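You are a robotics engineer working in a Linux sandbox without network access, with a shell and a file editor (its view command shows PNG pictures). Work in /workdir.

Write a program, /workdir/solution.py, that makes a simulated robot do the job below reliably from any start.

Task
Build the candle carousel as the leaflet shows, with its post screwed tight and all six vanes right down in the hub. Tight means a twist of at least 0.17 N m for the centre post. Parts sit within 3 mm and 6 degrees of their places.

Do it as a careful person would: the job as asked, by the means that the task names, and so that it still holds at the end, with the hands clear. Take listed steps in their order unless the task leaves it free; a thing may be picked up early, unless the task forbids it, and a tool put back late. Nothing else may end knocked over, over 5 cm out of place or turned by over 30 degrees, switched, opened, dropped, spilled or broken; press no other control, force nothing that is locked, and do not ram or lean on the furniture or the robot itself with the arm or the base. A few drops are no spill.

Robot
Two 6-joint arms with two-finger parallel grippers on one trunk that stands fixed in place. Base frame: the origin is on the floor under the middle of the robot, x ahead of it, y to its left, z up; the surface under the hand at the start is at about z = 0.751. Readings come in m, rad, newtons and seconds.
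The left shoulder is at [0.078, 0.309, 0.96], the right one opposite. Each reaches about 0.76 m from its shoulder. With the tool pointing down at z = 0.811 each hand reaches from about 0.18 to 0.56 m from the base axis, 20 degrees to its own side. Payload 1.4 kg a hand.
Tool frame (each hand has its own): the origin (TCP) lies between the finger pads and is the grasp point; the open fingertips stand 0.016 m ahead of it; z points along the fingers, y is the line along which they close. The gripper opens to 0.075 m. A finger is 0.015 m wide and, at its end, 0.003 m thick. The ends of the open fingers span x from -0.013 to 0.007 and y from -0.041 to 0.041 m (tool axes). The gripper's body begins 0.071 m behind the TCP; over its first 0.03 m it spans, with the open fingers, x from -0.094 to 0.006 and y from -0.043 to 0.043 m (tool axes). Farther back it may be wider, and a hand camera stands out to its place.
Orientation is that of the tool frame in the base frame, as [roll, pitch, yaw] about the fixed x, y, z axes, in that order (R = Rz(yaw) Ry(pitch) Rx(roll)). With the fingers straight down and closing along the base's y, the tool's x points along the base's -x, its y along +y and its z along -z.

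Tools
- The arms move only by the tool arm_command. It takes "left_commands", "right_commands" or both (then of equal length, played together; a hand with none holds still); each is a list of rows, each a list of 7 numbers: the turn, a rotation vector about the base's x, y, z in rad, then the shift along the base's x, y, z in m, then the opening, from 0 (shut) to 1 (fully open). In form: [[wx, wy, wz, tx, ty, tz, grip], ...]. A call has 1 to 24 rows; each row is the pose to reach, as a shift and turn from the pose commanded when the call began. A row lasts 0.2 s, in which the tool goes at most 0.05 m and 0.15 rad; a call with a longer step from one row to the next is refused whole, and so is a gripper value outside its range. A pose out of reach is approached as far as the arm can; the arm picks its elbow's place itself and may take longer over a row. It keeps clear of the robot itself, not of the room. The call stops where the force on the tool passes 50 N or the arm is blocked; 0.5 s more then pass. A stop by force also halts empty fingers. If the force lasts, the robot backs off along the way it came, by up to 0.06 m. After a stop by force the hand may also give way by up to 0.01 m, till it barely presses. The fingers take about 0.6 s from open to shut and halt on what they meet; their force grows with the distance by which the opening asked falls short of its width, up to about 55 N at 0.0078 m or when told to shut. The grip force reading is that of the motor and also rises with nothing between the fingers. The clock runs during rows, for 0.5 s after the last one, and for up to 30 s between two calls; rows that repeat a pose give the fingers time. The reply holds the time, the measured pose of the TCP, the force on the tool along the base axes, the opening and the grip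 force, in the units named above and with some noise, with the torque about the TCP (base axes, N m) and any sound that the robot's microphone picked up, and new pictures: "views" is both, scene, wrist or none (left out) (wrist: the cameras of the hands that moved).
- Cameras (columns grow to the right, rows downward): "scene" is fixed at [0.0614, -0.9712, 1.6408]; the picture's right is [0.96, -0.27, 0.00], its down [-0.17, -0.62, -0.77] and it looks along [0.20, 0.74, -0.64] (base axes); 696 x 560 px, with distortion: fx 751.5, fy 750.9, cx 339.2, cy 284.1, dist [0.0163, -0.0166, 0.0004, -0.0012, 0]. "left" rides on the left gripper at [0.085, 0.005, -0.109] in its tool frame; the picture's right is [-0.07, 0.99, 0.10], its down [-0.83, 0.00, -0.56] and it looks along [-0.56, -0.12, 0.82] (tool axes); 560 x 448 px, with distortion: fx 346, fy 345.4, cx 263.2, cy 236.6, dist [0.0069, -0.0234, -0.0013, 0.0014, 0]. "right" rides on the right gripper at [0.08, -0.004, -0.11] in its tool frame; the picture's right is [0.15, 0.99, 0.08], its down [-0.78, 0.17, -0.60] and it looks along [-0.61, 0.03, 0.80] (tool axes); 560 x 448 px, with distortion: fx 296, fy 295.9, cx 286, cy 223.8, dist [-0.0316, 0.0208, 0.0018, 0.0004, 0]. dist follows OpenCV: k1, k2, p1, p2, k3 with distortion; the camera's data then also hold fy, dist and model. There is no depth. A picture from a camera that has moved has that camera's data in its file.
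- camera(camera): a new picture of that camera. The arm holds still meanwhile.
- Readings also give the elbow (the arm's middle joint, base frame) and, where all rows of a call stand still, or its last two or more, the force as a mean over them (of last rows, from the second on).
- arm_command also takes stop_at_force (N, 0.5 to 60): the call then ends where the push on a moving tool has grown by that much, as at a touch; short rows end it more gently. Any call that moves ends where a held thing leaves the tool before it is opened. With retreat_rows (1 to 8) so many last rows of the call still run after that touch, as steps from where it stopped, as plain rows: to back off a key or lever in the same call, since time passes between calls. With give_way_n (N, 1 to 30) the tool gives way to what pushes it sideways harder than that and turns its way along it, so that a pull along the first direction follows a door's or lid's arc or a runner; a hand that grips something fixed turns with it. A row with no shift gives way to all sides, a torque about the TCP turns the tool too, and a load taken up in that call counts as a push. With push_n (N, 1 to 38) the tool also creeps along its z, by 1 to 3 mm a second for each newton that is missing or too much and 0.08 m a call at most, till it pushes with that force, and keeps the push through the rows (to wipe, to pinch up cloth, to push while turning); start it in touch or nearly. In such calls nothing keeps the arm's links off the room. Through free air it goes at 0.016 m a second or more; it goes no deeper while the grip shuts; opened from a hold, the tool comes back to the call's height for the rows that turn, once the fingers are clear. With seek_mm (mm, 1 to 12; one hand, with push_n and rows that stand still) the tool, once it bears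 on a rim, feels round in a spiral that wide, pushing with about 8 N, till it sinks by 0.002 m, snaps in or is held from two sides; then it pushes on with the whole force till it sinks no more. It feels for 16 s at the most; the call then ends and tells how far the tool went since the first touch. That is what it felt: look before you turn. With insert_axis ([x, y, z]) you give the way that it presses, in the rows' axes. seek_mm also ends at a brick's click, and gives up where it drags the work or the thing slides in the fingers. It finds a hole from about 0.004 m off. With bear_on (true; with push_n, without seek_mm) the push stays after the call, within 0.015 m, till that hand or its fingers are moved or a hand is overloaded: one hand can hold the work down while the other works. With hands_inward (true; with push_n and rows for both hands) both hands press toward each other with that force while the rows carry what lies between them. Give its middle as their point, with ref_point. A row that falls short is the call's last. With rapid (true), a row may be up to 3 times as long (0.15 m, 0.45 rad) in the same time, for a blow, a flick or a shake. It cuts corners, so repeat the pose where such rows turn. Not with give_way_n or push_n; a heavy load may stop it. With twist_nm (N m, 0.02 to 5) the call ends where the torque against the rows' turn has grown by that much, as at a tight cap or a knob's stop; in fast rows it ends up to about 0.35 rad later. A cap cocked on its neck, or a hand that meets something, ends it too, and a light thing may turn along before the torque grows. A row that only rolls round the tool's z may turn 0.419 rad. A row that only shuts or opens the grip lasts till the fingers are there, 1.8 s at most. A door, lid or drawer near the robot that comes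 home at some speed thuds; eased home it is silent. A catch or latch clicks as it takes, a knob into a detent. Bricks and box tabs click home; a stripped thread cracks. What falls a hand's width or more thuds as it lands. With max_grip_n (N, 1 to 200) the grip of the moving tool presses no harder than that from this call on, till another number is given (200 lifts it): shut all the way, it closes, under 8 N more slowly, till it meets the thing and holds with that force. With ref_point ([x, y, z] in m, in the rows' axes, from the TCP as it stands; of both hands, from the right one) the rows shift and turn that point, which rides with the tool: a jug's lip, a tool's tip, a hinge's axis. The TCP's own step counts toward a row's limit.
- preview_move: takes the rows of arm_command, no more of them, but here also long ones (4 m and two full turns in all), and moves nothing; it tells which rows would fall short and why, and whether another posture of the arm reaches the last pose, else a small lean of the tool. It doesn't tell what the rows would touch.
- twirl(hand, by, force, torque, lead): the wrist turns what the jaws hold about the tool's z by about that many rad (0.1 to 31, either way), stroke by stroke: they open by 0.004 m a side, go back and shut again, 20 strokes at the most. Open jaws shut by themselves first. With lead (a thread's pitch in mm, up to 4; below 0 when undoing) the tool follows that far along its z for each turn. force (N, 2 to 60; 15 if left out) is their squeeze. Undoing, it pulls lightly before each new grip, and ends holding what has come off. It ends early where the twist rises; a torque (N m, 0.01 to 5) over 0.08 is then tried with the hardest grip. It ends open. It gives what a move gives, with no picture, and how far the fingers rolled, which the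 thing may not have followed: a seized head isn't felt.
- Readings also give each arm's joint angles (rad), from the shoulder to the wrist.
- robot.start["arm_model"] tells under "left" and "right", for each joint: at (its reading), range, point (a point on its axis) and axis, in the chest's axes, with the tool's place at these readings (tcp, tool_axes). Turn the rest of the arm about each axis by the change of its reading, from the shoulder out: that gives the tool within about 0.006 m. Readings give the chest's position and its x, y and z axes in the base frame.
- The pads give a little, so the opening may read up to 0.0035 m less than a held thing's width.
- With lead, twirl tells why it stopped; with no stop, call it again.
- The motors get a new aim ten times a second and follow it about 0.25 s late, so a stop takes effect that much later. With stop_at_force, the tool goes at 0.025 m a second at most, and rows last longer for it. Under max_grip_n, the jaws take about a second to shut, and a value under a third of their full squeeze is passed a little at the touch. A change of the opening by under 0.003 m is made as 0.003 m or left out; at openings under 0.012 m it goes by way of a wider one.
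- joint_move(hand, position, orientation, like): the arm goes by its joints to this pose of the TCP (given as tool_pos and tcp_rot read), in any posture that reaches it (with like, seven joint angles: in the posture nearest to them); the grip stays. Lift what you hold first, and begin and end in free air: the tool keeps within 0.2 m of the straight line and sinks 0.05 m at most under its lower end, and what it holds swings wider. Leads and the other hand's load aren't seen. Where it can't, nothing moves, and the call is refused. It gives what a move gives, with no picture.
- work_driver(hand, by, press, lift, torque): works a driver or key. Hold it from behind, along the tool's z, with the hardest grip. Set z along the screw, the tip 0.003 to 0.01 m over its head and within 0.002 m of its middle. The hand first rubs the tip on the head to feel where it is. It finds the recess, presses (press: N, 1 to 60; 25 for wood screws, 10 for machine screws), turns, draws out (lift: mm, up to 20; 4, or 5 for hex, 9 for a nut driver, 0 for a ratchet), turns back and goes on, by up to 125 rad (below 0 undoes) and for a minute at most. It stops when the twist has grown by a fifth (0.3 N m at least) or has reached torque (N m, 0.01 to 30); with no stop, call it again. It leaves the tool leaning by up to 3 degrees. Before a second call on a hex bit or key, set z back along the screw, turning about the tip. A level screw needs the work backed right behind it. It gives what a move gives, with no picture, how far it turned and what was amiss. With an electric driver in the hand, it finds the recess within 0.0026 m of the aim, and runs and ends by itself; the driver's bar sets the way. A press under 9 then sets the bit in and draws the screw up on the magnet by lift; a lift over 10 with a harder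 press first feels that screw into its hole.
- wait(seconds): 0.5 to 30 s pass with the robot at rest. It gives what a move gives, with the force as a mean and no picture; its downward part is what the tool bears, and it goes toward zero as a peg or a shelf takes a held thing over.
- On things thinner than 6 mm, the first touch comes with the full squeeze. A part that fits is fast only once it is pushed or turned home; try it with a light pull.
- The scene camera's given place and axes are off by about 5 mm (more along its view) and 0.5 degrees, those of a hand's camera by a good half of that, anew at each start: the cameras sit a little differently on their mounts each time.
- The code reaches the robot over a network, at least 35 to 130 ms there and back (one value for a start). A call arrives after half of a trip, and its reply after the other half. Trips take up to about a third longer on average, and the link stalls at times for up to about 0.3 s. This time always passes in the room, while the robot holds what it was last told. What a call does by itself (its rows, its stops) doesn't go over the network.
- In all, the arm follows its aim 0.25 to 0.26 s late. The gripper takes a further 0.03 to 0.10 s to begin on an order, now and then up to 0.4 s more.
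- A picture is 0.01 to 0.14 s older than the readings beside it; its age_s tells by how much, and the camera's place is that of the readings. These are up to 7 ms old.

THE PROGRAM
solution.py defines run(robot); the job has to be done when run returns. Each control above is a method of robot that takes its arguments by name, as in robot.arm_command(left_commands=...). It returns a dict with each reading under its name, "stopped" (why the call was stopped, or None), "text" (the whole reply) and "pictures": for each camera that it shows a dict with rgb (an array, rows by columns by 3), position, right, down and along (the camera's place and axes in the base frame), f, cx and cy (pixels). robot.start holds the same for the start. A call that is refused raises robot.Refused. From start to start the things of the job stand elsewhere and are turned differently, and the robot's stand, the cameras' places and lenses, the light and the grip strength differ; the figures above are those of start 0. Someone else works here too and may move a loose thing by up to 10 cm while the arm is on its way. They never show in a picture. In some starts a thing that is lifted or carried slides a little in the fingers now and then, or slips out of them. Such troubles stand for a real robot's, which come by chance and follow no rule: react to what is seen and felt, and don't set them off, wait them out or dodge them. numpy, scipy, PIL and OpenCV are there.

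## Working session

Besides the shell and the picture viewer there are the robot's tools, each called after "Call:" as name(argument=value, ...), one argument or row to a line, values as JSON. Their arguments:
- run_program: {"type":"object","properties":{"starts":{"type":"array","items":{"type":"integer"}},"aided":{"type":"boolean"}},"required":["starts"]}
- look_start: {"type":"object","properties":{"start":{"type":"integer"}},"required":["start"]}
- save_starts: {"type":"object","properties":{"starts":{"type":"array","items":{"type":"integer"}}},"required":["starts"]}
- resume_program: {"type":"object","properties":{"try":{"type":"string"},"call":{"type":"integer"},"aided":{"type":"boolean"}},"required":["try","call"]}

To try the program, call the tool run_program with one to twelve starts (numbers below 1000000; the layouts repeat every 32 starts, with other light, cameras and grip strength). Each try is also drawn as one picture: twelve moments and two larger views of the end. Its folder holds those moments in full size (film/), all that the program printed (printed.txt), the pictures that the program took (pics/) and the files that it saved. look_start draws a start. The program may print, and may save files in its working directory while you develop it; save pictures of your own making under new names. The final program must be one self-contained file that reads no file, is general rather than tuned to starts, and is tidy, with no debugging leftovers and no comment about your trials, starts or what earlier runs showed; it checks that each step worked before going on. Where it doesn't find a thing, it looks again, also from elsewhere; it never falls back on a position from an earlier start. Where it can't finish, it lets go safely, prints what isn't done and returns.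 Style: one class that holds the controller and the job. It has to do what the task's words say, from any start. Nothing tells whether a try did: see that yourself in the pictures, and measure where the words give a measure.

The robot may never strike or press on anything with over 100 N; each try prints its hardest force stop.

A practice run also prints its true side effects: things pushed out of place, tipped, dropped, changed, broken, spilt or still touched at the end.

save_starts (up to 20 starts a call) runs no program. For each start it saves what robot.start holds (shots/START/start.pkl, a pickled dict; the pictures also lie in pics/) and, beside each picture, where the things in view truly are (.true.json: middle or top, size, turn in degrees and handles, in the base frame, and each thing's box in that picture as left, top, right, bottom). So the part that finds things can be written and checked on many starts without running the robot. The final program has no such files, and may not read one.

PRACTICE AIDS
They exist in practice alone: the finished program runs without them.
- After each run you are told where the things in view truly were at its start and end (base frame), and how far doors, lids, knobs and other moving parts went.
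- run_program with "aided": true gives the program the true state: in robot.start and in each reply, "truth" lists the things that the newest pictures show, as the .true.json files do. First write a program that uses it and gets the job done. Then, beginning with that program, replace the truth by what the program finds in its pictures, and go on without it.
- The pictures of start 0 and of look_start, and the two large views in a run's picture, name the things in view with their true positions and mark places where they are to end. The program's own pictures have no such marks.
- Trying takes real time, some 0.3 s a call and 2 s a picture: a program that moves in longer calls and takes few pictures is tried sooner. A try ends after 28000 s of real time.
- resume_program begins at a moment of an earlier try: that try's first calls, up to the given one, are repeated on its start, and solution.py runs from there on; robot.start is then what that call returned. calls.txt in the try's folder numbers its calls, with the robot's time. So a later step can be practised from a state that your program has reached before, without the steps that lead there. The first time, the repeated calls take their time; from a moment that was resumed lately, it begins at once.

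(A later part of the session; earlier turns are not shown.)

```bash
cd /workdir && cat src/c_vision.py
```

```text
# ---------------------------------------------------------------- pictures

ROUGH = ((12, False), (8, False), (5, False), (3, False), (2, True), (1.5, True))
CLOSE = ROUGH[1:]
FINE = ROUGH[3:]


def step(x):
    return 0.5 + 0.5 * np.tanh(x / 2)


def colour_maps(rgb, white):
    """How much each pixel looks like each stuff, from 0 to 1."""
    logs = np.log(cv2.GaussianBlur(rgb, (0, 0), 0.8) / white + 6)
    warm, yellow, light = logs[..., 0] - logs[..., 1], logs[..., 1] - logs[..., 2], logs.max(2)
    red, not_green = step((warm - 0.8 * yellow - 0.3) / 0.04), step((warm + 0.06) / 0.015)
    wood = step((warm + yellow + 0.15 * (light - 5) - 0.13) / 0.025) * not_green
    return {"red": red * step((warm - 0.3) / 0.04),
            "blue": step((-yellow - 0.17) / 0.04),
            "green": (1 - not_green) * step((yellow + 0.08) / 0.02),
            "brass": step((yellow - 0.3) / 0.08) * step((0.8 * yellow - warm) / 0.05),
            "brown": step((warm - 0.2) / 0.025) * (1 - red),
            "pale": wood * (1 - red),
            "slate": not_green,
            "white": step((light - 5.05) / 0.06) * step((0.02 - yellow) / 0.02) * step((warm + 0.1) / 0.015),
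            "dark": np.clip(5 - light, 0, 1.2)}


def camera_pose(picture):
    return frame(picture["position"], np.array(picture["along"]), np.array(picture["right"]))


def make_view(picture, white=np.ones(3, np.float32)):
    """A picture freed of its lens distortion, with its colour maps and its camera's pose."""
    focal = np.array([picture["f"], picture.get("fy", picture["f"])])
    centre = np.array([picture["cx"], picture["cy"]])
    K = np.array([[focal[0], 0, centre[0]], [0, focal[1], centre[1]], [0, 0, 1]])
    height, width = picture["rgb"].shape[:2]
    dist = np.array(picture.get("dist", np.zeros(5)), float)
    u, v = cv2.initUndistortRectifyMap(K, dist, None, K, (width, height), cv2.CV_32FC1)
    rgb = cv2.remap(np.asarray(picture["rgb"], np.float32), u, v, cv2.INTER_CUBIC,
                    borderMode=cv2.BORDER_REPLICATE).clip(0, 255)
    valid = ((u > 1) & (u < width - 2) & (v > 1) & (v < height - 2)).astype(np.float32)
    return Record(rgb=rgb, valid=valid, focal=focal, centre=centre, T=camera_pose(picture),
                  maps=colour_maps(rgb, white), hands=[])


def project(view, points):
    p = apply(inv(view.T), points)
    return p[..., :2] / np.maximum(p[..., 2:], 0.005) * view.focal + view.centre


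def rays(view, pixels):
    flat = (np.asarray(pixels) - view.centre) / view.focal
    return unit(np.concatenate([flat, np.ones_like(flat[..., :1])], -1)) @ view.T[:3, :3].T


def on_level(view, pixels, z):
    """Where the pixels' rays meet the height z."""
    ray = rays(view, pixels)
    return view.T[:3, 3] + ray * (z - view.T[2, 3]) / np.minimum(ray[..., 2:], -1e-3)


def sample(image, pixels):
    pixels = pixels.astype(np.float32)
    return cv2.remap(image, pixels[..., 0], pixels[..., 1], cv2.INTER_LINEAR)


def silhouette(view, things, stuff=False):
    """Mask of the things in the picture; with stuff, only where that stuff shows."""
    mask = np.zeros(view.valid.shape, np.uint8)
    for thing in things:
        for piece in thing.shape.pieces:
            corners = apply(thing.T, piece.corners)
            if apply(inv(view.T), corners)[:, 2].max() > 0.01:
                hull = cv2.convexHull((project(view, corners).clip(-2e4, 2e4) * 16).astype(np.int32))
                cv2.fillConvexPoly(mask, hull, int(stuff in (False, piece.stuff)), shift=4)
    return mask


def first_hit(piece, eye, ends, swell=0.0):
    """How far along the ways from eye to ends (1: at the end) each enters the piece; inf where it misses."""
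    way = ends - eye
    hit = np.full(len(way), np.inf)
    near = norm(np.cross(unit(way), piece.centre - eye), axis=1) < piece.radius + 2 * swell
    if near.any():
        slope = way[near] @ piece.planes[:, :3].T + 1e-15
        part = (swell - piece.planes[:, :3] @ eye - piece.planes[:, 3]) / slope
        enter, leave = np.where(slope < 0, part, 0).max(1), np.where(slope > 0, part, np.inf).min(1)
        hit[near] = np.where(enter < leave, enter, np.inf)
    return hit


def outline(view, thing, others, gap):
    """Points on the thing's visible edges (in its own frame), their picture normals and their items."""
    items = thing.shape.pieces + thing.shape.marks
    points, normals, owner = [np.zeros((0, 3))], [np.zeros((0, 2))], [np.zeros(0, int)]
    for k, item in enumerate(items):
        if item.stuff is None:
            continue
        pixels = project(view, apply(thing.T, item.corners))
        a = cv2.convexHull(pixels.astype(np.float32), returnPoints=False)[:, 0]
        b = np.roll(a, -1)
        length = norm(pixels[b] - pixels[a], axis=1)
        along, ends = unit(pixels[b] - pixels[a]), np.cumsum(length)
        at = np.arange(gap / 2, min(ends[-1], 2500), gap)
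        before, side, after = (np.searchsorted(ends, (at + d) % max(ends[-1], 1e-9)) for d in (-1.5, 0, 1.5))
        straight = (along[before] * along[after]).sum(1) > 0.7
        at, side = at[straight], side[straight]
        part = ((ends[side] - at) / length[side])[:, None]
        points.append(item.corners[a[side]] * part + item.corners[b[side]] * (1 - part))
        normals.append(along[side, ::-1] * [1, -1])
        owner.append(np.full(len(at), k))
    points, normals, owner = np.vstack(points), np.vstack(normals), np.concatenate(owner)
    camera = inv(thing.T) @ view.T
    eye = camera[:3, 3]
    far = norm(points - eye, axis=1)
    beside = points + normals @ camera[:3, :2].T * (2 * far / view.focal[0])[:, None]
    keep = np.ones(len(points), bool)
    for k, piece in enumerate(thing.shape.pieces):
        alike = np.array([item.stuff == piece.stuff for item in items])[owner]
        covered = first_hit(piece, eye, points) < 1 - 0.4 * MM / far
        merged = first_hit(piece, eye, beside) < np.where(alike, np.inf, 1 - 4 * MM / far)
        keep &= (owner == k) | ~(covered | merged & (owner < len(thing.shape.pieces)))
    total = max(keep.sum(), 1)
    for other in others:
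        into = inv(other.T) @ thing.T
        start, ends = apply(into, eye), apply(into, points)
        for piece in other.shape.pieces:
            keep &= first_hit(piece, start, ends, 0.8 * MM) > 1 - 2 * MM / far
    return points[keep], normals[keep], owner[keep], total


def find_edges(view, thing, others, reach, sharp):
    """Seeks each outline point's edge across the outline: by the stuff's colour map or, sharp, by any contrast."""
    points, normals, owner, total = outline(view, thing, others + view.hands, 2 if sharp else 3)
    if len(points) == 0:
        return Record(points=points, normals=normals, pixels=normals, weight=np.zeros(0), total=total)
    items = thing.shape.pieces + thing.shape.marks
    pixels = project(view, apply(thing.T, points))
    offsets = np.arange(-reach - 3, reach + 3.01, 0.5)
    lines = pixels[:, None] + offsets[:, None] * normals[:, None]
    stuff = np.zeros(lines.shape[:2])
    for k in np.unique(owner):
        stuff[owner == k] = items[k].sign * sample(view.maps[items[k].stuff], lines[owner == k])
    count = len(offsets) - 12
    score = sum(stuff[:, 6 - j:6 - j + count] - stuff[:, 6 + j:6 + j + count] for j in (2, 4, 6)) / 3
    weight = np.clip((score.max(1) - 0.2) / 0.4, 0, 1)
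    if sharp:
        rgb = sum(sample(view.rgb, lines + d * normals[:, None, ::-1] * [1, -1]) for d in (-1, 0, 1)) / 3
        score = norm(rgb[:, 8:-4] + rgb[:, 7:-5] - rgb[:, 5:-7] - rgb[:, 4:-8], axis=2) / 2
        weight = np.clip((score.max(1) - 6) / 25, 0, 1) * (0.3 + 0.7 * weight)
    offsets, row = offsets[6:-6], np.arange(len(points))
    best = (score * np.exp(-0.35 * (offsets / reach) ** 2)).argmax(1)
    for _ in range(2):
        best = best.clip(1, count - 2)
        best += np.stack([score[row, best + d] for d in (-1, 0, 1)]).argmax(0) - 1
    weight = weight * ((best > 0) & (best < count - 1))
    best = best.clip(1, count - 2)
    left, top, right = (score[row, best + d] for d in (-1, 0, 1))
    offset = offsets[best] + 0.5 * np.clip(0.5 * (left - right) / np.minimum(left - 2 * top + right, -1e-6), -1, 1)
    seen = sample(view.valid, lines).min(1) > 0.99
    return Record(points=points[seen], normals=normals[seen], weight=weight[seen], total=total,
                  pixels=(pixels + offset[:, None] * normals)[seen])


def fit(views, things, others=(), passes=ROUGH, view_doubt=(0.4 * DEG, 1.5 * MM)):
    """Moves the things till their outlines lie on the pictures' edges.

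    Each thing's doubt (six spreads in its own frame) ties it to the pose it came with. The first
    view counts as exact; the others' cameras may give by view_doubt. Sets each thing's match (the
    share of its visible outline that found an edge), seen (the share that is visible) and spread.
    """
    views = [Record(**vars(view)) for view in views]
    bodies = list(things) + views[1:]
    anchors = [body.T for body in bodies]
    ties = np.concatenate([thing.doubt for thing in things] + [np.repeat(view_doubt, 3)] * (len(views) - 1)) ** -2.0
    for reach, sharp in passes:
        found = [(i, j, find_edges(view, thing, [o for o in [*things, *others] if o is not thing], reach, sharp))
                 for i, thing in enumerate(things) for j, view in enumerate(views)]
        for width in max(reach / 4, 0.5) * np.array([2, 1, 1]):
            H = np.diag(ties)
            g = ties * np.concatenate([twist(inv(body.T) @ anchor) for body, anchor in zip(bodies, anchors)])
            for i, j, edges in found:
                view = views[j]
                into = inv(view.T) @ things[i].T
                p = apply(into, edges.points)
                edges.miss = ((edges.pixels - p[:, :2] / p[:, 2:] * view.focal - view.centre) * edges.normals).sum(1)
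                pull = edges.normals * view.focal / p[:, 2:]
                pull = np.c_[pull, -(pull * p[:, :2]).sum(1) / p[:, 2]]
                J = np.zeros((len(p), len(ties)))
                J[:, 6 * i:6 * i + 6] = np.c_[np.cross(edges.points, pull @ into[:3, :3]), pull @ into[:3, :3]]
                if j:
                    column = 6 * (len(things) + j - 1)
                    J[:, column:column + 6] = -np.c_[np.cross(p, pull), pull]
                weight = edges.weight / (width ** 2 + edges.miss ** 2) / 3
                H += J.T @ (J * weight[:, None])
                g += J.T @ (weight * edges.miss)
            for body, change in zip(bodies, np.linalg.solve(H, g).reshape(-1, 6)):
                body.T = body.T @ pose(change[:3], change[3:])
    covariance = inv(H)
    for i, thing in enumerate(things):
        mine = [edges for k, _, edges in found if k == i]
        good = np.concatenate([(abs(edges.miss) < 1) & (edges.weight > 0.2) for edges in mine])
        thing.match, thing.support = good.sum() / max(len(good), 12), 2 * good.sum() - len(good)
        thing.seen = max(len(edges.points) / edges.total for edges in mine)
        thing.spread = covariance[6 * i:6 * i + 6, 6 * i:6 * i + 6]
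    return views


def filled(view, thing, others):
    """How much of the thing's visible bulk shows its stuff."""
    stuff, eye = thing.shape.pieces[0].stuff, view.T[:3, 3]
    dots = np.vstack([apply(thing.T, piece.centre + part * (piece.corners - piece.centre))
                      for piece in thing.shape.pieces if piece.stuff == stuff for part in (0.3, 0.6)])
    free = sample(view.valid, project(view, dots[None]))[0] > 0.99
    for other in [*others, *view.hands]:
        for piece in other.shape.pieces:
            free &= first_hit(piece, apply(inv(other.T), eye), apply(inv(other.T), dots)) > 1
    return (sample(view.maps[stuff], project(view, dots[None]))[0] @ free + 3) / (free.sum() + 3)


def slide_onto(view, thing, stuff, reach):
    """Moves the thing across the picture, by up to reach pixels, onto the best patch of its stuff."""
    inner = silhouette(view, [thing], stuff)
    outer = cv2.dilate(inner, np.ones((11, 11), np.uint8))
    x, y, w, h = cv2.boundingRect(outer)
    if w == 0:
        return
    evidence = (view.maps[stuff] - 0.5) * view.valid * (1 - silhouette(view, view.hands))
    evidence = np.pad(evidence.astype(np.float32), reach)[y:y + h + 2 * reach, x:x + w + 2 * reach]
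    score = cv2.matchTemplate(evidence, (2.0 * inner - outer).astype(np.float32)[y:y + h, x:x + w], cv2.TM_CCORR)
    middle = np.array([x + w / 2, y + h / 2])
    old, new = rays(view, [middle, middle + cv2.minMaxLoc(score)[3] - reach])
    thing.T = about(view.T[:3, 3], np.cross(old, new)) @ thing.T


def spin_onto(views, thing, span):
    """Turns the thing about its own axis, within this span, till its pieces and marks show their stuffs."""
    turns = pose(np.arange(-span / 2, span / 2, 2 * DEG)[:, None] * Z)
    score = np.zeros(len(turns))
    for item in thing.shape.pieces + thing.shape.marks:
        dots = (item.corners + item.corners.mean(0)) / 2 @ np.swapaxes(turns[:, :3, :3], 1, 2)
        for view in views if item.stuff else ():
            score += item.sign * sample(view.maps[item.stuff], project(view, apply(thing.T, dots))).mean(1)
    thing.T = thing.T @ turns[score.argmax()]


def doubt(lean, turn, across, along=None):
    """Spreads of a pose in its own frame, from degrees and millimetres; turn and along are about its z."""
    return np.array([lean * DEG, lean * DEG, turn * DEG, across * MM, across * MM, (along or across) * MM])
```

```bash
cd /workdir && cat src/d_room.py src/e_search.py
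```

```text
# ---------------------------------------------------------------- clearance

def block(low, high, round_=0.0, T=np.eye(4), scale=1.0):
    """A box between two corners in the frame T, its upright edges rounded."""
    low, high = np.array(low) * scale, np.array(high) * scale
    return Record(T=T @ shift((low + high) / 2), half=(high - low) / 2, round=round_ * scale)


def column(radius, low, high, centre=(0, 0), scale=1.0):
    x, y = centre[:2]
    return block((x - radius, y - radius, low), (x + radius, y + radius, high), radius, scale=scale)


def part_blocks(scale):
    """The parts as obstacles."""
    base = [column(BASE_R, 0, BASE_TOP, scale=scale)] + [column(CUP_R, 0, CUP_TOP, cup, scale) for cup in CUPS]
    post = [column(11, 0, POST_TOP, scale=scale), column(2, 0, PIN_TOP, scale=scale)]
    boards = {kind: [block(low, high, scale=scale) for low, high, _ in boxes] for kind, boxes in BOARDS.items()}
    return {"base": base, "post": post, **boards,
            "leaflet": [block((-0.215, 0, -0.2), (0.215, 0.335, 0.004), T=LEAFLET_SHEET)],
            "candle": [column(CANDLE_R, 0, CANDLE_TOP + 5, scale=scale)],
            "hub": [column(HUB_R, 0, HUB_TOP, scale=scale)],
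            "vane": [block((-5, -2, -STEM_HALF), (36, 2, STEM_HALF), scale=scale),
                     block((-5, -2, -TAB_DEPTH), (5, 2, 0), scale=scale),
                     block((31, -15, -1), (55, 15, 1), T=pose(30 * DEG * X), scale=scale),
                     block((50, -21, -1), (BLADE_END, 21, 1), 7, pose(30 * DEG * X), scale)]}


def placed(blocks, T):
    return [Record(T=T @ b.T, half=b.half, round=b.round) for b in blocks]


def distance(blocks, points, far=0.06):
    """Distance of each point from the nearest block, up to far."""
    flat = points.reshape(-1, 3)
    columns = np.ascontiguousarray(flat.T)
    result = np.full(len(flat), far)
    for b in blocks:
        span = abs(b.T[:3, :3]) @ b.half + far
        near = np.flatnonzero(abs(columns[2] - b.T[2, 3]) < span[2])
        for axis in (1, 0):
            near = near[abs(columns[axis, near] - b.T[axis, 3]) < span[axis]]
        p = abs((flat[near] - b.T[:3, 3]) @ b.T[:3, :3]) - b.half + [b.round, b.round, 0]
        side = np.hypot(*np.maximum(p[:, :2], 0).T) + np.minimum(np.maximum(p[:, 0], p[:, 1]), 0) - b.round
        d = np.hypot(np.maximum(side, 0), np.maximum(p[:, 2], 0)) + np.minimum(np.maximum(side, p[:, 2]), 0)
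        result[near] = np.minimum(result[near], d)
    return result.reshape(points.shape[:-1])


def block_dots(blocks):
    """Points that fill the blocks, about a centimetre apart."""
    dots = []
    for b in blocks:
        p = grid(*[np.linspace(-h, h, int(h / 0.006) + 2) for h in b.half])
        core = p[:, :2].clip(b.round - b.half[:2], b.half[:2] - b.round)
        p[:, :2] = core + unit(p[:, :2] - core) * np.minimum(norm(p[:, :2] - core, axis=1), b.round)[:, None]
        dots.append(apply(b.T, p))
    return np.vstack(dots)


def hand_balls(opening, camera):
    """Gripper and camera as balls (x, y, z, radius) in the tool frame."""
    cuts = ((16, -6.7, 2.8, 2), (8, -13.5, 4.4, 3), (0, -20, 6, 4), (-11, -29.5, 8.4, 4),
            (-25, -44, 14, 5), (-40, -64, 20, 6), (-55, -94, 26, 7))
    fingers = [[x, side * (opening / MM / 2 + y), z, 0] for z, back, thick, count in cuts
               for x in np.linspace(back, 5.5, count) for y in (0, thick) for side in (-1, 1)]
    body = [[x, y, -77, 16] for x in (-82, -56, -31, -6) for y in (-30, 0, 30)]
    body += [[-44, 0, z, 32] for z in (-110, -140, -170)]
    lens = apply(camera, [0, 0, -0.014])
    rod = np.c_[np.linspace([-0.016, 0, -0.12], lens, 7), [0.007] * 6 + [0.021]]
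    return np.vstack([np.array(fingers + body) * MM, rod])


# ---------------------------------------------------------------- searching the table

CELL = 0.004
CORNER, CELLS = np.array([0.12, -0.85, 0]), (205, 425)
PLACES = (CORNER + CELL * grid(range(CELLS[0]), range(CELLS[1]), [0])).reshape(*CELLS, 3)
RACKS = {("vane board", "vane"): grid([-97.5, 20], [-78, 0, 78], [30 + STEM_HALF]),
         ("post board", "candle"): grid([-69, -23, 23, 69], [-78.5], [14])}
LIES = {"post": [(0, 0), (91, 0)], "candle": [(0, 0), (90, 0)], "hub": [(0, 0), (90, 0), (180, 0)],
        "vane": [(-30, 14), (-90, -12), (138, 0), (100, -10), (-30, -5), (-90, -30), (-90, 8)]}


def from_above(view, image, z):
    """The picture as it would lie on the level z, as a map of the work area."""
    K = np.array([[view.focal[0], 0, view.centre[0]], [0, view.focal[1], view.centre[1]], [0, 0, 1]])
    to_pixels = K @ inv(view.T)[:3] @ [[0, CELL, CORNER[0]], [CELL, 0, CORNER[1]], [0, 0, z], [0, 0, 1]]
    return cv2.warpPerspective(image, to_pixels, CELLS[::-1], flags=cv2.INTER_LINEAR | cv2.WARP_INVERSE_MAP)


def usable(view, hidden=()):
    """Weights of the pixels that look past the hands and the hidden things: the steeper down, the more."""
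    height, width = view.valid.shape
    down = -rays(view, grid(range(0, height, 8), range(0, width, 8))[:, ::-1])[:, 2].astype(np.float32)
    down = cv2.resize(down.reshape(-(-height // 8), -1), (width, height)).clip(0, 1)
    covered = (cv2.dilate(silhouette(view, view.hands), np.ones((13, 13), np.uint8))
               | cv2.dilate(silhouette(view, hidden), np.ones((5, 5), np.uint8)))
    return view.valid * down ** 4 * (1 - covered)


def evidence(views, weights, stuff, levels):
    """How much the views agree, from -1 to 1, that each cell of these levels is of this stuff."""
    images = [np.dstack([(2 * view.maps[stuff] - 1) * weight, weight]) for view, weight in zip(views, weights)]
    sums = np.stack([sum(from_above(view, image, z) for view, image in zip(views, images)) for z in levels], 2)
    return sums[..., 0] / (sums[..., 1] + 0.1)


def probes(shape, lie, count):
    """Dots in and beside the shape as it lies: their places, their stuffs and their weights (negative beside it)."""
    chance, dots, stuffs, weights = np.random.default_rng(0), [], [], []
    pieces = [piece for piece in shape.pieces if piece.stuff]
    for piece in pieces:
        inner = chance.uniform(piece.corners.min(0), piece.corners.max(0), (40000, 3))
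        inner = apply(lie, inner[(inner @ piece.planes[:, :3].T + piece.planes[:, 3]).max(1) < 0])
        outer = inner + 0.013 * unit(chance.normal(size=inner.shape) * [1, 1, 0])
        for other in pieces:
            sides = ConvexHull(apply(lie, other.corners)[:, :2]).equations
            outer = outer[((outer[:, :2] @ sides[:, :2].T + sides[:, 2]).max(1) > 0.004) | (other.stuff != piece.stuff)]
        share = int(count * piece.radius ** 1.5 / sum(other.radius ** 1.5 for other in pieces))
        for group, weight in ((inner[:share], 0.55 / count), (outer[:share], -0.45 / count)):
            dots += list(group)
            stuffs += [piece.stuff] * len(group)
            weights += [weight] * len(group)
    return np.array(dots), stuffs, np.array(weights, np.float32)


def likely_poses(views, weights, shape, lies, area, table, lift):
    """Scores the shape in each lie and heading all over the table, and up to lift above it; the best come first."""
    names = sorted({piece.stuff for piece in shape.pieces} - {None})
    corners, core = np.vstack([piece.corners for piece in shape.pieces]), shape.pieces[0]
    heights = [apply(lie, corners - core.centre)[:, 2] for lie in lies]
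    levels = table + CELL * np.arange(-1, (max(map(np.ptp, heights)) + lift) / CELL + 3)
    volume = np.stack([evidence(views, weights, name, levels) for name in names], -1)
    strides = np.array(volume.strides) // volume.itemsize
    stride = 1 + int(core.radius / 0.07)
    scores, poses = [], []
    for lie, height in zip(lies, heights):
        dots, stuffs, shares = probes(shape, lie, 80 * stride)
        dots -= apply(lie, core.centre)
        low = int(-height.min() / CELL) + 1
        layers = volume[:, :, low:low + int(lift / CELL) + 1, names.index(core.stuff)] * area[..., None]
        layers = ndimage.maximum_filter(layers, (6 * stride - 5, 6 * stride - 5, 1))[::stride, ::stride]
        cells = np.argwhere(layers >= max(0.1, np.sort(layers, axis=None)[-8000:][0])) * [stride, stride, 1] + [0, 0, low]
        turns = pose(np.arange(0, 360, 10 / stride)[:, None] * DEG * Z)
        starts = (cells @ strides[:3])[:, None] + [names.index(stuff) for stuff in stuffs]
        score = np.stack([volume.take(starts + np.rint(apply(turn, dots) / CELL).astype(int) @ strides[:3], mode="clip")
                          @ shares for turn in turns], 1)
        scores.append(score.max(1))
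        poses.append(shift(CORNER + cells * CELL + levels[0] * Z) @ turns[score.argmax(1)] @ lie @ shift(-core.centre))
    scores = np.concatenate(scores)
    return np.vstack(poses)[np.argsort(-scores)[:(scores > 0.15).sum()]]


def middle(thing):
    return apply(thing.T, np.mean([piece.centre for piece in thing.shape.pieces[:2]], axis=0))


def gap(thing, other):
    return norm(middle(thing) - middle(other))
```

```bash
cd /workdir && cat src/m_class.py src/n_survey.py
```

```text
# ---------------------------------------------------------------- the controller and the job

TABLE_GUESS = 0.751
HAND_DOWN = pose(np.pi * Y)
LEVERS = np.array([0.45, 0.45, 0.35, 0.25, 0.2, 0.12])
STIFFNESS = np.array([80, 80, 80, 10, 10, 10])
TOUR = ((22, 0.31, 5, 0), (-28, 0.32, 8, 0), (-25, 0.43, 16, 0), (-12, 0.45, 15, 80), (3, 0.41, 13, 0), (15, 0.45, 15, -70))
FIXTURES = ("leaflet", "post board", "vane board")
PERIODS = {"base": 90 * DEG, "hub": 60 * DEG}
DITHER = 0.012 * np.array([1, 1, -1, 1, 1, 1])


def hand_turn(yaw, pitch=0.0, roll=0.0):
    """Tool orientations: fingers down, camera looking toward yaw, then leaned ahead and sideways."""
    yaw, pitch, roll = (np.asarray(a, float)[..., None] for a in (yaw, pitch, roll))
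    return pose(yaw * Z) @ pose(roll * X) @ pose(-pitch * Y) @ HAND_DOWN


class Setback(Exception):
    """A step didn't work out."""


class Carousel:
    """Drives the two arms and builds the carousel."""

    def __init__(self, robot):
        self.robot = robot
        self.reply = robot.start
        self.left, self.right = self.arms = [self.make_arm(side) for side in ("left", "right")]
        self.table = TABLE_GUESS
        self.things = []
        self.fixtures = []
        self.base = None
        self.set_scale(1.06 * MM)

    def make_arm(self, side):
        start = self.robot.start
        axis, hinge = np.array(start["arm_model"][side]["point"][:2])
        arm = Record(side=side, shoulder=np.r_[axis[:2], hinge[2]] + start["chest position"], offsets=np.zeros(6),
                     sag=0.0, droop=np.zeros(6), opening=OPEN, load=None, white=np.ones(3, np.float32))
        arm.command, arm.meant = self.read_pose(arm), self.read_joints(arm)
        arm.told_mount = arm.mount = inv(arm.command) @ camera_pose(start["pictures"][side])
        return arm

    def set_scale(self, scale):
        self.scale, self.shapes, self.blocks = scale, part_shapes(scale), part_blocks(scale)

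    def make_thing(self, kind, T):
        return Record(kind=kind, shape=self.shapes[kind], blocks=self.blocks[kind], T=T, doubt=doubt(5, 10, 5),
                     match=0.0, seen=0.0)

    def spot(self, thing, point):
        """Where a point of a part, in its nominal millimetres, lies."""
        return apply(thing.T, np.asarray(point) * self.scale)

    def other(self, arm):
        return self.right if arm is self.left else self.left

    # ------------------------------------------------------------ readings

    def read_pose(self, arm):
        turn = Rotation.from_euler("xyz", self.reply[arm.side + "_tcp_rot"]).as_rotvec()
        return pose(turn, self.reply[arm.side + "_tool_pos"])

    def width(self, arm):
        return max(self.reply[arm.side + "_width"], 0.0)

    @staticmethod
    def joint_errors(arm, q):
        """True less read joint angles: fixed offsets, and a sag that grows with each joint's lever."""
        _, elbow, knuckle, wrist = forward(arm.shoulder, q)
        elbow, knuckle, wrist = (norm((p - arm.shoulder)[..., :2], axis=-1) for p in (elbow, knuckle, wrist))
        levers = np.stack([0 * wrist, wrist, wrist - elbow, wrist - knuckle, 0 * wrist, 0 * wrist], -1)
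        return arm.offsets + arm.sag * levers

    def reached(self, arm, q):
        """Where the tool truly is at these joint readings."""
        return forward(arm.shoulder, q + self.joint_errors(arm, q))[0]

    def joints(self, arm, T):
        """The joint readings that put the tool truly at T, and their slack."""
        q = inverse(arm.shoulder, T)[0]
        reached = norm(forward(arm.shoulder, q)[0][..., :3, 3] - T[..., :3, 3], axis=-1) < 1e-4
        q = q - self.joint_errors(arm, q - arm.offsets)
        slack = np.minimum(np.minimum(q - JOINT_LOW, JOINT_HIGH - q).min(-1), (q[..., 2] - 0.5) / 2)
        return q, np.where(reached, slack, -1.0)

    def read_joints(self, arm):
        return inverse(arm.shoulder, self.read_pose(arm))[0]

    def tool(self, arm):
        return self.reached(arm, self.read_joints(arm))

    def aim(self, arm):
        """Where the tool is meant to be."""
        return self.reached(arm, arm.meant)

    # ------------------------------------------------------------ moving

    def play(self, arm, rows, opening=None, extra=0.0, **options):
        """Leads the joints through these angles; extra is added to the command alone, to shake or to push."""
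        arm.opening = arm.opening if opening is None else opening
        sent = rows - arm.droop + extra
        lead_in = self.spaced(arm, [inverse(arm.shoulder, arm.command)[0], sent[0]], 1.1)[:-1]
        poses = forward(arm.shoulder, np.vstack([lead_in, sent]).clip(JOINT_LOW - 0.02, JOINT_HIGH + 0.02))[0]
        while len(poses):
            turns = twist(poses @ inv(arm.command))[:, :3]
            count = min(24, np.argmax(np.r_[norm(turns, axis=1) > 2.8, True]))
            commands = np.c_[turns, poses[:, :3, 3] - arm.command[:3, 3], np.full(len(poses), arm.opening / OPEN)]
            self.reply = self.robot.arm_command(**{arm.side + "_commands": commands[:count].tolist()}, **options)
            if arm.load:
                arm.load.T = self.tool(arm) @ arm.hold
            if self.reply["stopped"]:
                arm.command, arm.meant = self.read_pose(arm), self.read_joints(arm)
                raise Setback(f"the {arm.side} arm was stopped: {self.reply['stopped']}")
            arm.command, poses = poses[count - 1], poses[count:]
        arm.meant = rows[-1]

    def follow(self, arm, poses, shake=0.0, press=0.0, **options):
        """Leads the tool through true poses, pressing down by so many newtons.

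        Shake dithers the joints, so that their friction doesn't hold them.
        """
        q, slack = self.joints(arm, np.asarray(poses))
        if slack.min() < -0.02:
            raise Setback(f"the {arm.side} arm can't reach where it has to go")
        give = np.array([-jacobian(arm.shoulder, row)[:, 5] / STIFFNESS for row in q])
        extra = ((-1.0) ** np.arange(len(q)) * shake)[:, None] * DITHER + np.reshape(press, (-1, 1)) * give
        self.play(arm, q, extra=extra, **options)

    def glide(self, arm, goal, pace=0.012, rest=0, **options):
        """Goes straight to the goal, by pace metres a row, and stays there for rest rows."""
        start = self.aim(arm)
        way = max(norm(goal[:3, 3] - start[:3, 3]) / pace, norm(twist(goal @ inv(start))[:3]) / min(0.12, 10 * pace))
        count = int(way) + 1
        self.follow(arm, between(start, goal, np.arange(1, count + rest + 1).clip(0, count) / count), **options)

    def settle(self, arm, goal, within=0.5 * MM, rows=20, shake=1.0):
        """Comes to rest exactly at a goal close by, under a dither that dies away; learns the load's droop."""
        parts = np.arange(1, rows + 3)
        for _ in range(4):
            self.follow(arm, between(self.aim(arm), goal, (parts / 4).clip(0, 1)),
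                        shake * (1 - (parts - 1) / rows).clip(0, 1))
            arm.droop = (arm.droop + 0.85 * (self.read_joints(arm) - arm.meant)).clip(-0.02, 0.02)
            if norm(self.tool(arm)[:3, 3] - goal[:3, 3]) < within:
                break

    def grip(self, arm, opening, force=None):
        """Moves the fingers alone and tells how far apart they end."""
        arm.opening, options = opening, {"max_grip_n": force} if force else {}
        rows = [[0] * 6 + [opening / OPEN]] * (7 if force else 3)
        self.reply = self.robot.arm_command(**{arm.side + "_commands": rows}, **options)
        return self.width(arm)

    def arm_balls(self, arm, q, opening=None, loaded=True):
        """The arm, with what it holds, as balls at true joint angles: their places and radii."""
        T, elbow, knuckle, wrist = forward(arm.shoulder, q)
        balls = hand_balls(max(arm.opening, self.width(arm)) if opening is None else opening, arm.mount)
        if arm.load and loaded:
            dots = apply(arm.hold, block_dots(arm.load.blocks))
            balls = np.vstack([balls, np.c_[dots, np.zeros(len(dots))]])
        hand = balls[:, :3] @ np.swapaxes(T[:, :3, :3], 1, 2) + T[:, None, :3, 3]
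        across = np.c_[-np.sin(q[:, 0]), np.cos(q[:, 0]), 0 * q[:, 0]]
        motor = wrist + 0.055 * unit(np.cross(wrist - knuckle, across))
        links = np.stack([motor, (wrist + knuckle) / 2, *np.linspace(knuckle, elbow, 6)], 1)
        return np.concatenate([hand, links], 1), np.r_[balls[:, 3], [0.04] * 8]

    def obstacles(self, arm, skip=()):
        other = self.other(arm)
        blocks = [block((-1, -2, 0), (2, 2, self.table)), column(0.06, 0, 2, (-0.04, 0)),
                  block((-0.1, -0.48, 0), (0.155, 0.48, arm.shoulder[2] - 0.085)), *self.fixtures]
        for thing in self.things:
            if not any(thing is t for t in (arm.load, *skip)):
                blocks += placed(thing.blocks, thing.T)
        wide = self.width(other) / 2
        blocks += placed([block((-.03, -wide - .009, -.02), (.006, wide + .009, .016)),
                          block((-.095, -wide - .028, -.092), (.008, wide + .028, -.02)),
                          block((-.08, -.045, -.2), (0, .045, -.06)), block((0, -.025, -.145), (.115, .025, -.098))],
                         self.tool(other))
        places, radii = self.arm_balls(other, inverse(other.shoulder, self.tool(other))[0][None])
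        return blocks + [column(r, p[2] - r, p[2] + r, p) for p, r in zip(places[0, -8:], radii[-8:] + 0.01)]

    def clearance(self, arm, poses, opening=None, skip=(), loaded=True, blocks=None):
        """How far the arm stays from everything at each of these tool poses (up to 0.04 m)."""
        if len(poses) == 0:
            return np.zeros(0)
        places, radii = self.arm_balls(arm, inverse(arm.shoulder, poses)[0], opening, loaded)
        blocks = self.obstacles(arm, skip) if blocks is None else blocks
        thin = radii == 0
        return np.minimum(distance(blocks, places[:, thin], 0.04).min(1),
                          (distance(blocks, places[:, ~thin], 0.08) - radii[~thin]).min(1))

    def travel(self, arm, goal, opening=None):
        """Goes to the goal by a way that keeps well clear of everything."""
        rows = self.spaced(arm, self.route(arm, goal, max(arm.opening, self.width(arm), opening or 0)))
        self.play(arm, np.vstack([rows, rows[-1]]), opening)

    def route(self, arm, goal, opening):
        """Corners of a clear way, as joint angles: two trees of ways grow from its ends till they meet."""
        ends, blocks = np.array([self.aim(arm), goal]), self.obstacles(arm)
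        rooms = self.clearance(arm, ends, opening, blocks=blocks)

        def advance(a, b):
            q = np.linspace(a, b, int(norm((b - a) * LEVERS) / 0.01) + 2)
            poses = self.reached(arm, q)
            gone = norm(poses[:, None, :3, 3] - ends[:, :3, 3], axis=2)
            wanted = np.minimum(0.024, (rooms - 0.003 + 0.15 * gone).min(1))
            tight = self.clearance(arm, poses, opening, blocks=blocks) < wanted
            return q[max(np.argmax(tight) - 2, 0)] if tight.any() else b

        def grow(tree, target):
            way = min(tree, key=lambda way: norm((way[-1] - target) * LEVERS))
            tree.append(way + [advance(way[-1], target)])
            return tree[-1][-1]

        roots = self.joints(arm, ends)[0]
        trees, chance = [[[q]] for q in roots], np.random.default_rng(0)
        hints = [roots[0], roots[1]] + [self.raised(arm, T, up * unit(Z - back * T[:3, 2]))
                                        for up in (0.05, 0.11, 0.18) for back in (0, 1, 9) for T in ends]
        for k in range(500):
            tree = trees[k % 2]
            middle = chance.dirichlet([1, 0.4]) @ [tree[chance.integers(len(tree))][-1], self.parked(arm)]
            target = hints[k] if k < len(hints) else middle + chance.normal(0, 0.06, 6) / LEVERS
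            tip = grow(tree, target.clip(JOINT_LOW, JOINT_HIGH))
            if grow(trees[1 - k % 2], tip) is tip:
                break
        else:
            raise Setback(f"no clear way for the {arm.side} arm")
        rest, way = trees[0][-1][1:] + trees[1][-1][-2::-1], [roots[0]]
        while rest:
            k = next((k for k in range(len(rest) - 1, 0, -1) if advance(way[-1], rest[k]) is rest[k]), 0)
            way, rest = way + [rest[k]], rest[k + 1:]
        return way

    def raised(self, arm, T, by):
        """Joint angles for T shifted this far, drawn toward the shoulder as far as the reach demands."""
        inward = unit((arm.shoulder - T[:3, 3]) * [1, 1, 0])
        back, lean = grid(np.arange(0, 0.21, 0.02), np.arange(0, 0.7, 0.15)).T
        poses = pose(lean[:, None] * np.cross(Z, inward)) @ T
        poses[:, :3, 3] = T[:3, 3] + by + back[:, None] * inward
        q, slack = self.joints(arm, poses)
        return q[np.argmin(back + 0.2 * lean + 9 * (slack < 0.02))].clip(JOINT_LOW + 0.02, JOINT_HIGH - 0.02)

    @staticmethod
    def spaced(arm, route, pace=1.0):
        """Rows along a route of joint angles, each no longer than the robot takes."""
        dense = np.vstack([np.linspace(a, b, 12) for a, b in zip(route, route[1:])])
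        T = forward(arm.shoulder, dense)[0]
        steps = twist(inv(T[:-1]) @ T[1:])
        gone = np.r_[0, np.cumsum(np.maximum(norm(steps[:, :3], axis=1) / 0.13, norm(steps[:, 3:], axis=1) / 0.035))]
        at = np.linspace(0, gone[-1], int(gone[-1] / pace) + 2)[1:]
        return np.stack([np.interp(at, gone, column_) for column_ in dense.T], 1)

    @staticmethod
    def parked(arm):
        return np.array([np.sign(arm.shoulder[1]) * 0.45, -0.1, 1.75, 1.2, 0, 0])

    def park(self, arm):
        self.travel(arm, forward(arm.shoulder, self.parked(arm))[0])

    # ------------------------------------------------------------ looking

    def look(self, arm):
        """A new picture from the hand's camera, with its true pose and the grippers that may hide things."""
        view = make_view(self.robot.camera(camera=arm.side)["pictures"][arm.side], arm.white)
        view.arm, view.told, view.opening = arm, view.T @ inv(arm.told_mount), self.width(arm)
        other = self.other(arm)
        view.hands = [Record(shape=gripper_shape(view.opening)),
                      Record(shape=gripper_shape(self.width(other)), T=self.tool(other))]
        self.place_view(view)
        if arm.load:
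            arm.load.T = view.tool @ arm.hold
        return view

    def place_view(self, view):
        view.tool = view.hands[0].T = self.reached(view.arm, inverse(view.arm.shoulder, view.told)[0])
        view.T = view.tool @ view.arm.mount

    def viewpoints(self, arm, target, ranges, leans=range(-15, 50, 15), gaze=20):
        """Reachable tool poses from which the camera sees the target, gaze degrees off the fingers' line."""
        yaw, ahead, aside, far = grid(np.arange(-105, 106, 15) * DEG, np.array(leans) * DEG,
                                      np.arange(-45, 46, 15) * DEG, ranges).T
        poses = hand_turn(heading(target - arm.shoulder), ahead) @ pose(aside[:, None] * X) @ pose(yaw[:, None] * Z)
        seen_at = arm.mount[:3, 3] + far[:, None] * [-np.sin(gaze * DEG), 0, np.cos(gaze * DEG)]
        poses = shift(target) @ poses @ shift(-seen_at)
        return poses[self.joints(arm, poses)[1] > 0.06]

    def choose(self, arm, poses, costs, room=0.02, **options):
        """The cheapest of the poses that leaves this much room."""
        for batch in np.array_split(poses[np.argsort(costs)], len(poses) // 60 + 1):
            clear = batch[self.clearance(arm, batch, **options) > room]
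            if len(clear):
                return clear[0]
        raise Setback(f"no room for the {arm.side} arm")

    def watch(self, arm, target, height=25, far=0.19, skip=()):
        """Takes this arm's camera to where it sees the target freely, from the side of the other camera."""
        other = self.other(arm)
        poses = np.vstack([self.viewpoints(arm, target, far + np.array([0, 0.04, 0.09, 0.15]), range(0, 100, 12), gaze)
                           for gaze in (10, 22)])
        toward = (poses @ arm.mount)[:, :3, 3] - target
        apart = angle(toward, (self.aim(other) @ other.mount)[:3, 3] - target)
        costs = (abs(angle(toward, Z) - (90 - height) * DEG) + 2 * (1 - np.sin(apart)) + 4 * norm(toward, axis=1)
                 + 0.5 * norm((self.joints(arm, poses)[0] - arm.meant) * LEVERS, axis=1))
        lines = target + unit(toward)[:, None] * np.arange(0.02, 0.2, 0.008)[:, None]
        blocks = self.obstacles(arm, (other.load, *skip))[1:]
        costs += 100 * (0.008 - distance(blocks, lines, 0.008).min(1))
        self.travel(arm, self.choose(arm, poses, costs, 0.028, opening=OPEN), OPEN)

    def find_fingers(self, arm, views):
        """Corrects the camera's place on the hand, and its white balance, by the look of the open fingers."""
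        places, greys = [], []
        for view in views:
            fingers = Record(shape=view.hands[0].shape, T=view.tool, doubt=doubt(0.06, 0.06, 3))
            fit([Record(**{**vars(view), "hands": []})], [fingers])
            places.append(twist(inv(fingers.T) @ view.tool))
            inside = cv2.erode(silhouette(view, [fingers], "dark"), np.ones((9, 9), np.uint8))
            greys.append(np.median(view.rgb[inside > 0], axis=0))
        arm.mount = pose(*np.median(places, axis=0).reshape(2, 3)) @ arm.mount
        grey = np.mean(greys, axis=0)
        arm.white = (grey / grey.mean()).astype(np.float32)
        for view in views:
            view.maps = colour_maps(view.rgb, arm.white)
            self.place_view(view)

    # ------------------------------------------------------------ getting to know the table

    def tour(self, arm):
        """Pictures of this arm's half of the table, from high above it."""
        views, outward = [], np.sign(arm.shoulder[1])
        for swing, reach, lean, turn in TOUR:
            swing, turn = outward * swing * DEG, outward * turn * DEG
            place = apply(pose(swing * Z, arm.shoulder), reach * X)
            place[2] = TABLE_GUESS + 0.25
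            self.travel(arm, shift(place) @ hand_turn(swing, lean * DEG) @ pose(turn * Z), OPEN)
            views.append(self.look(arm))
        return views

    def sight_base(self, arm, count, ranges):
        """Looks at the base from postures as different as can be; returns the views and the base's pose in each."""
        poses = self.viewpoints(arm, self.base.T[:3, 3], ranges, gaze=18)
        poses = poses[self.clearance(arm, poses, OPEN) > 0.02]
        q = self.joints(arm, poses)[0] * [3, 1.5, 1, 1.5, 2, 0.7]
        chosen = [int(np.argmin(norm(q - q.mean(0), axis=1)))]
        while len(chosen) < count:
            chosen.append(int(np.argmax(norm(q[:, None] - q[chosen], axis=2).min(1))))
        sights = []
        for k in sorted(chosen, key=lambda k: q[k, 5]):
            self.travel(arm, poses[k], OPEN)
            view = self.look(arm)
            base = self.make_thing("base", self.base.T)
            base.doubt = doubt(6, 6, 30)
            slide_onto(view, base, "blue", 60)
            fit([view], [base], passes=ROUGH[:1] + ROUGH)
            sights.append(Record(view=view, seen=inv(view.T) @ base.T, spread=base.spread, match=base.match))
        return sights

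    def calibrate(self, sights):
        """Finds the joints' errors, the parts' size and the base's pose that explain all sights of the base."""
        mounts = [arm.mount for arm in self.arms]
        start = self.base.T
        spreads = np.r_[np.array([1, 1, 1.5, 2.5, 2, 3]) * DEG, 0.015, [0.25 * DEG] * 3, [0.7 * MM] * 3]

        def misses(x):
            for arm, mount, values in zip(self.arms, mounts, x[5:].reshape(2, -1) * spreads):
                arm.offsets, arm.sag = values[:6], 0.015 + values[6]
                arm.mount = pose(values[7:10], values[10:]) @ mount
            self.base.T = pose((heading(start[:3, 0]) + x[0]) * Z, start[:3, 3] + x[1:4])
            result = [x[5:]]
            for sight in sights:
                self.place_view(sight.view)
                miss = twist(inv(sight.view.T @ shift(x[4] * sight.seen[:3, 3]) @ sight.seen) @ self.base.T)
                miss[2] = wrap(miss[2], np.pi / 2)
                miss = np.linalg.solve(np.linalg.cholesky(2 * sight.spread + np.diag(doubt(.2, .2, .7) ** 2)), miss)
                result.append(miss / (1 + miss @ miss / 20) ** 0.35)
            return np.concatenate(result)

        x = least_squares(misses, np.zeros(5 + 2 * len(spreads)), x_scale="jac").x
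        left_over = misses(x)
        self.set_scale(self.scale * (1 + x[4]))
        self.base.shape, self.table = self.shapes["base"], self.base.T[2, 3]
        return np.sqrt(np.mean(left_over ** 2))

    def refine(self, views, thing, passes=CLOSE):
        """Fits the thing to the views; cups and slots are turned onto their places first."""
        others = [other for other in self.things if other is not thing and gap(other, thing) < 0.25]
        if thing.kind in PERIODS:
            plain = Record(T=thing.T, doubt=thing.doubt, shape=Record(pieces=thing.shape.pieces[:1], marks=[]))
            fit(views, [plain], others, passes[:-2])
            thing.T = plain.T
            spin_onto(views[:1], thing, PERIODS[thing.kind])
        views = fit(views, [thing], others, passes)
        return thing.match > 0.55 and min(filled(view, thing, others) for view in views) > 0.75

    def verify(self, kind, guesses, views, weights, spreads):
        """Fits each guessed pose to the views that show it best, and adds the thing if one of them holds."""
        dots = apply(guesses[0], np.vstack([piece.corners for piece in self.shapes[kind].pieces]))
        shown = [(sample(weight, project(view, dots[None])) > 0).mean() ** 2 / norm(view.T[:3, 3] - dots[0])
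                 for view, weight in zip(views, weights)]
        views, held = [views[k] for k in np.argsort(shown)[:-4:-1] if shown[k] >= 0.3 * max(shown)], []
        for T in guesses:
            thing = self.make_thing(kind, T)
            thing.doubt = spreads
            thing.log = (0, [], views, T)  # dev
            if self.refine(views, thing) or kind in FIXTURES:
                held += [thing] * all(gap(thing, other) > 0.012 for other in self.things if other.kind == kind)
        held = sorted(held, key=lambda thing: thing.support)[-1:]
        self.things += held
        return held

    def find(self, kind, count, views, hidden=()):
        """Adds up to count things of this kind that the views show: first those in racks, then those elsewhere."""
        found, weights = [], [usable(view) for view in views]
        for board in self.things:
            for place in RACKS.get((board.kind, kind), ()):
                found += self.verify(kind, [board.T @ shift(place * self.scale)], views, weights, doubt(1.5, 3, 5, 2))
        if len(found) >= count:
            return found
        weights = [usable(view, [*hidden, *found]) for view in views]
        lies = [pose(pitch * DEG * Y) @ pose(roll * DEG * X) for roll, pitch in LIES.get(kind, [(0, 0)])]
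        spreads = doubt(8, 8, 6, 4) if kind in LIES else doubt(0.1, 3, 10, 1)
        poses = likely_poses(views, weights, self.shapes[kind], lies, self.area, self.table, 0.018 * (kind in LIES))
        for _ in range(2 * count + 2):
            if len(found) == count or len(poses) == 0:
                break
            centres = (poses @ shift(self.shapes[kind].pieces[0].centre))[:, :3, 3]
            near = norm(centres - centres[0], axis=1) < 0.03
            guesses, rest = [], poses[near]
            while len(rest) and len(guesses) < len(lies):
                guesses.append(rest[0])
                rest = rest[(angle(rest[:, 2, :3], rest[0, 2, :3]) > 0.2)
                            | (angle(rest[:, :3, 0], rest[0, :3, 0]) > 0.6) & (kind == "vane")]
            for thing in self.verify(kind, guesses, views, weights, spreads):
                found.append(thing)
                near |= distance(placed(thing.blocks, thing.T), centres) < 0.02
            poses = poses[~near]
        return found

    def find_parts(self, kind, count, views):
        """Finds loose parts, leaving out of the pictures what might be taken for them."""
        plain = {"vane": ["slate"], "post": ["slate", "pale"]}.get(kind, ["slate", "pale", "brown"])
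        hidden = [Record(T=thing.T, shape=Record(pieces=[p for p in thing.shape.pieces if p.stuff not in plain]))
                  for thing in self.things]
        return self.find(kind, count, views, hidden)

    def find_table(self, views):
        """Finds the table's front edge, the leaflet and the two boards."""
        green = evidence(views, [usable(view) for view in views], "green", [self.table])[..., 0] > 0.4
        columns = np.flatnonzero(abs(PLACES[0, :, 1] - self.base.T[1, 3]) < 0.25)
        edge = PLACES[ndimage.binary_opening(green, np.ones((5, 5))).argmax(0)[columns], columns]
        slope, start = theilslopes(edge[:, 0], edge[:, 1], method="joint")[:2]
        self.bench = pose(-np.arctan(slope) * Z, [start + slope * edge[:, 1].mean(), edge[:, 1].mean(), self.table])
        deep, wide, _ = np.moveaxis(apply(inv(self.bench), PLACES), 2, 0)
        self.area = (deep > 0.008) & (deep < 0.65) & (abs(wide) < 0.6)
        for kind in FIXTURES:
            self.find(kind, 1, views, self.things)
```

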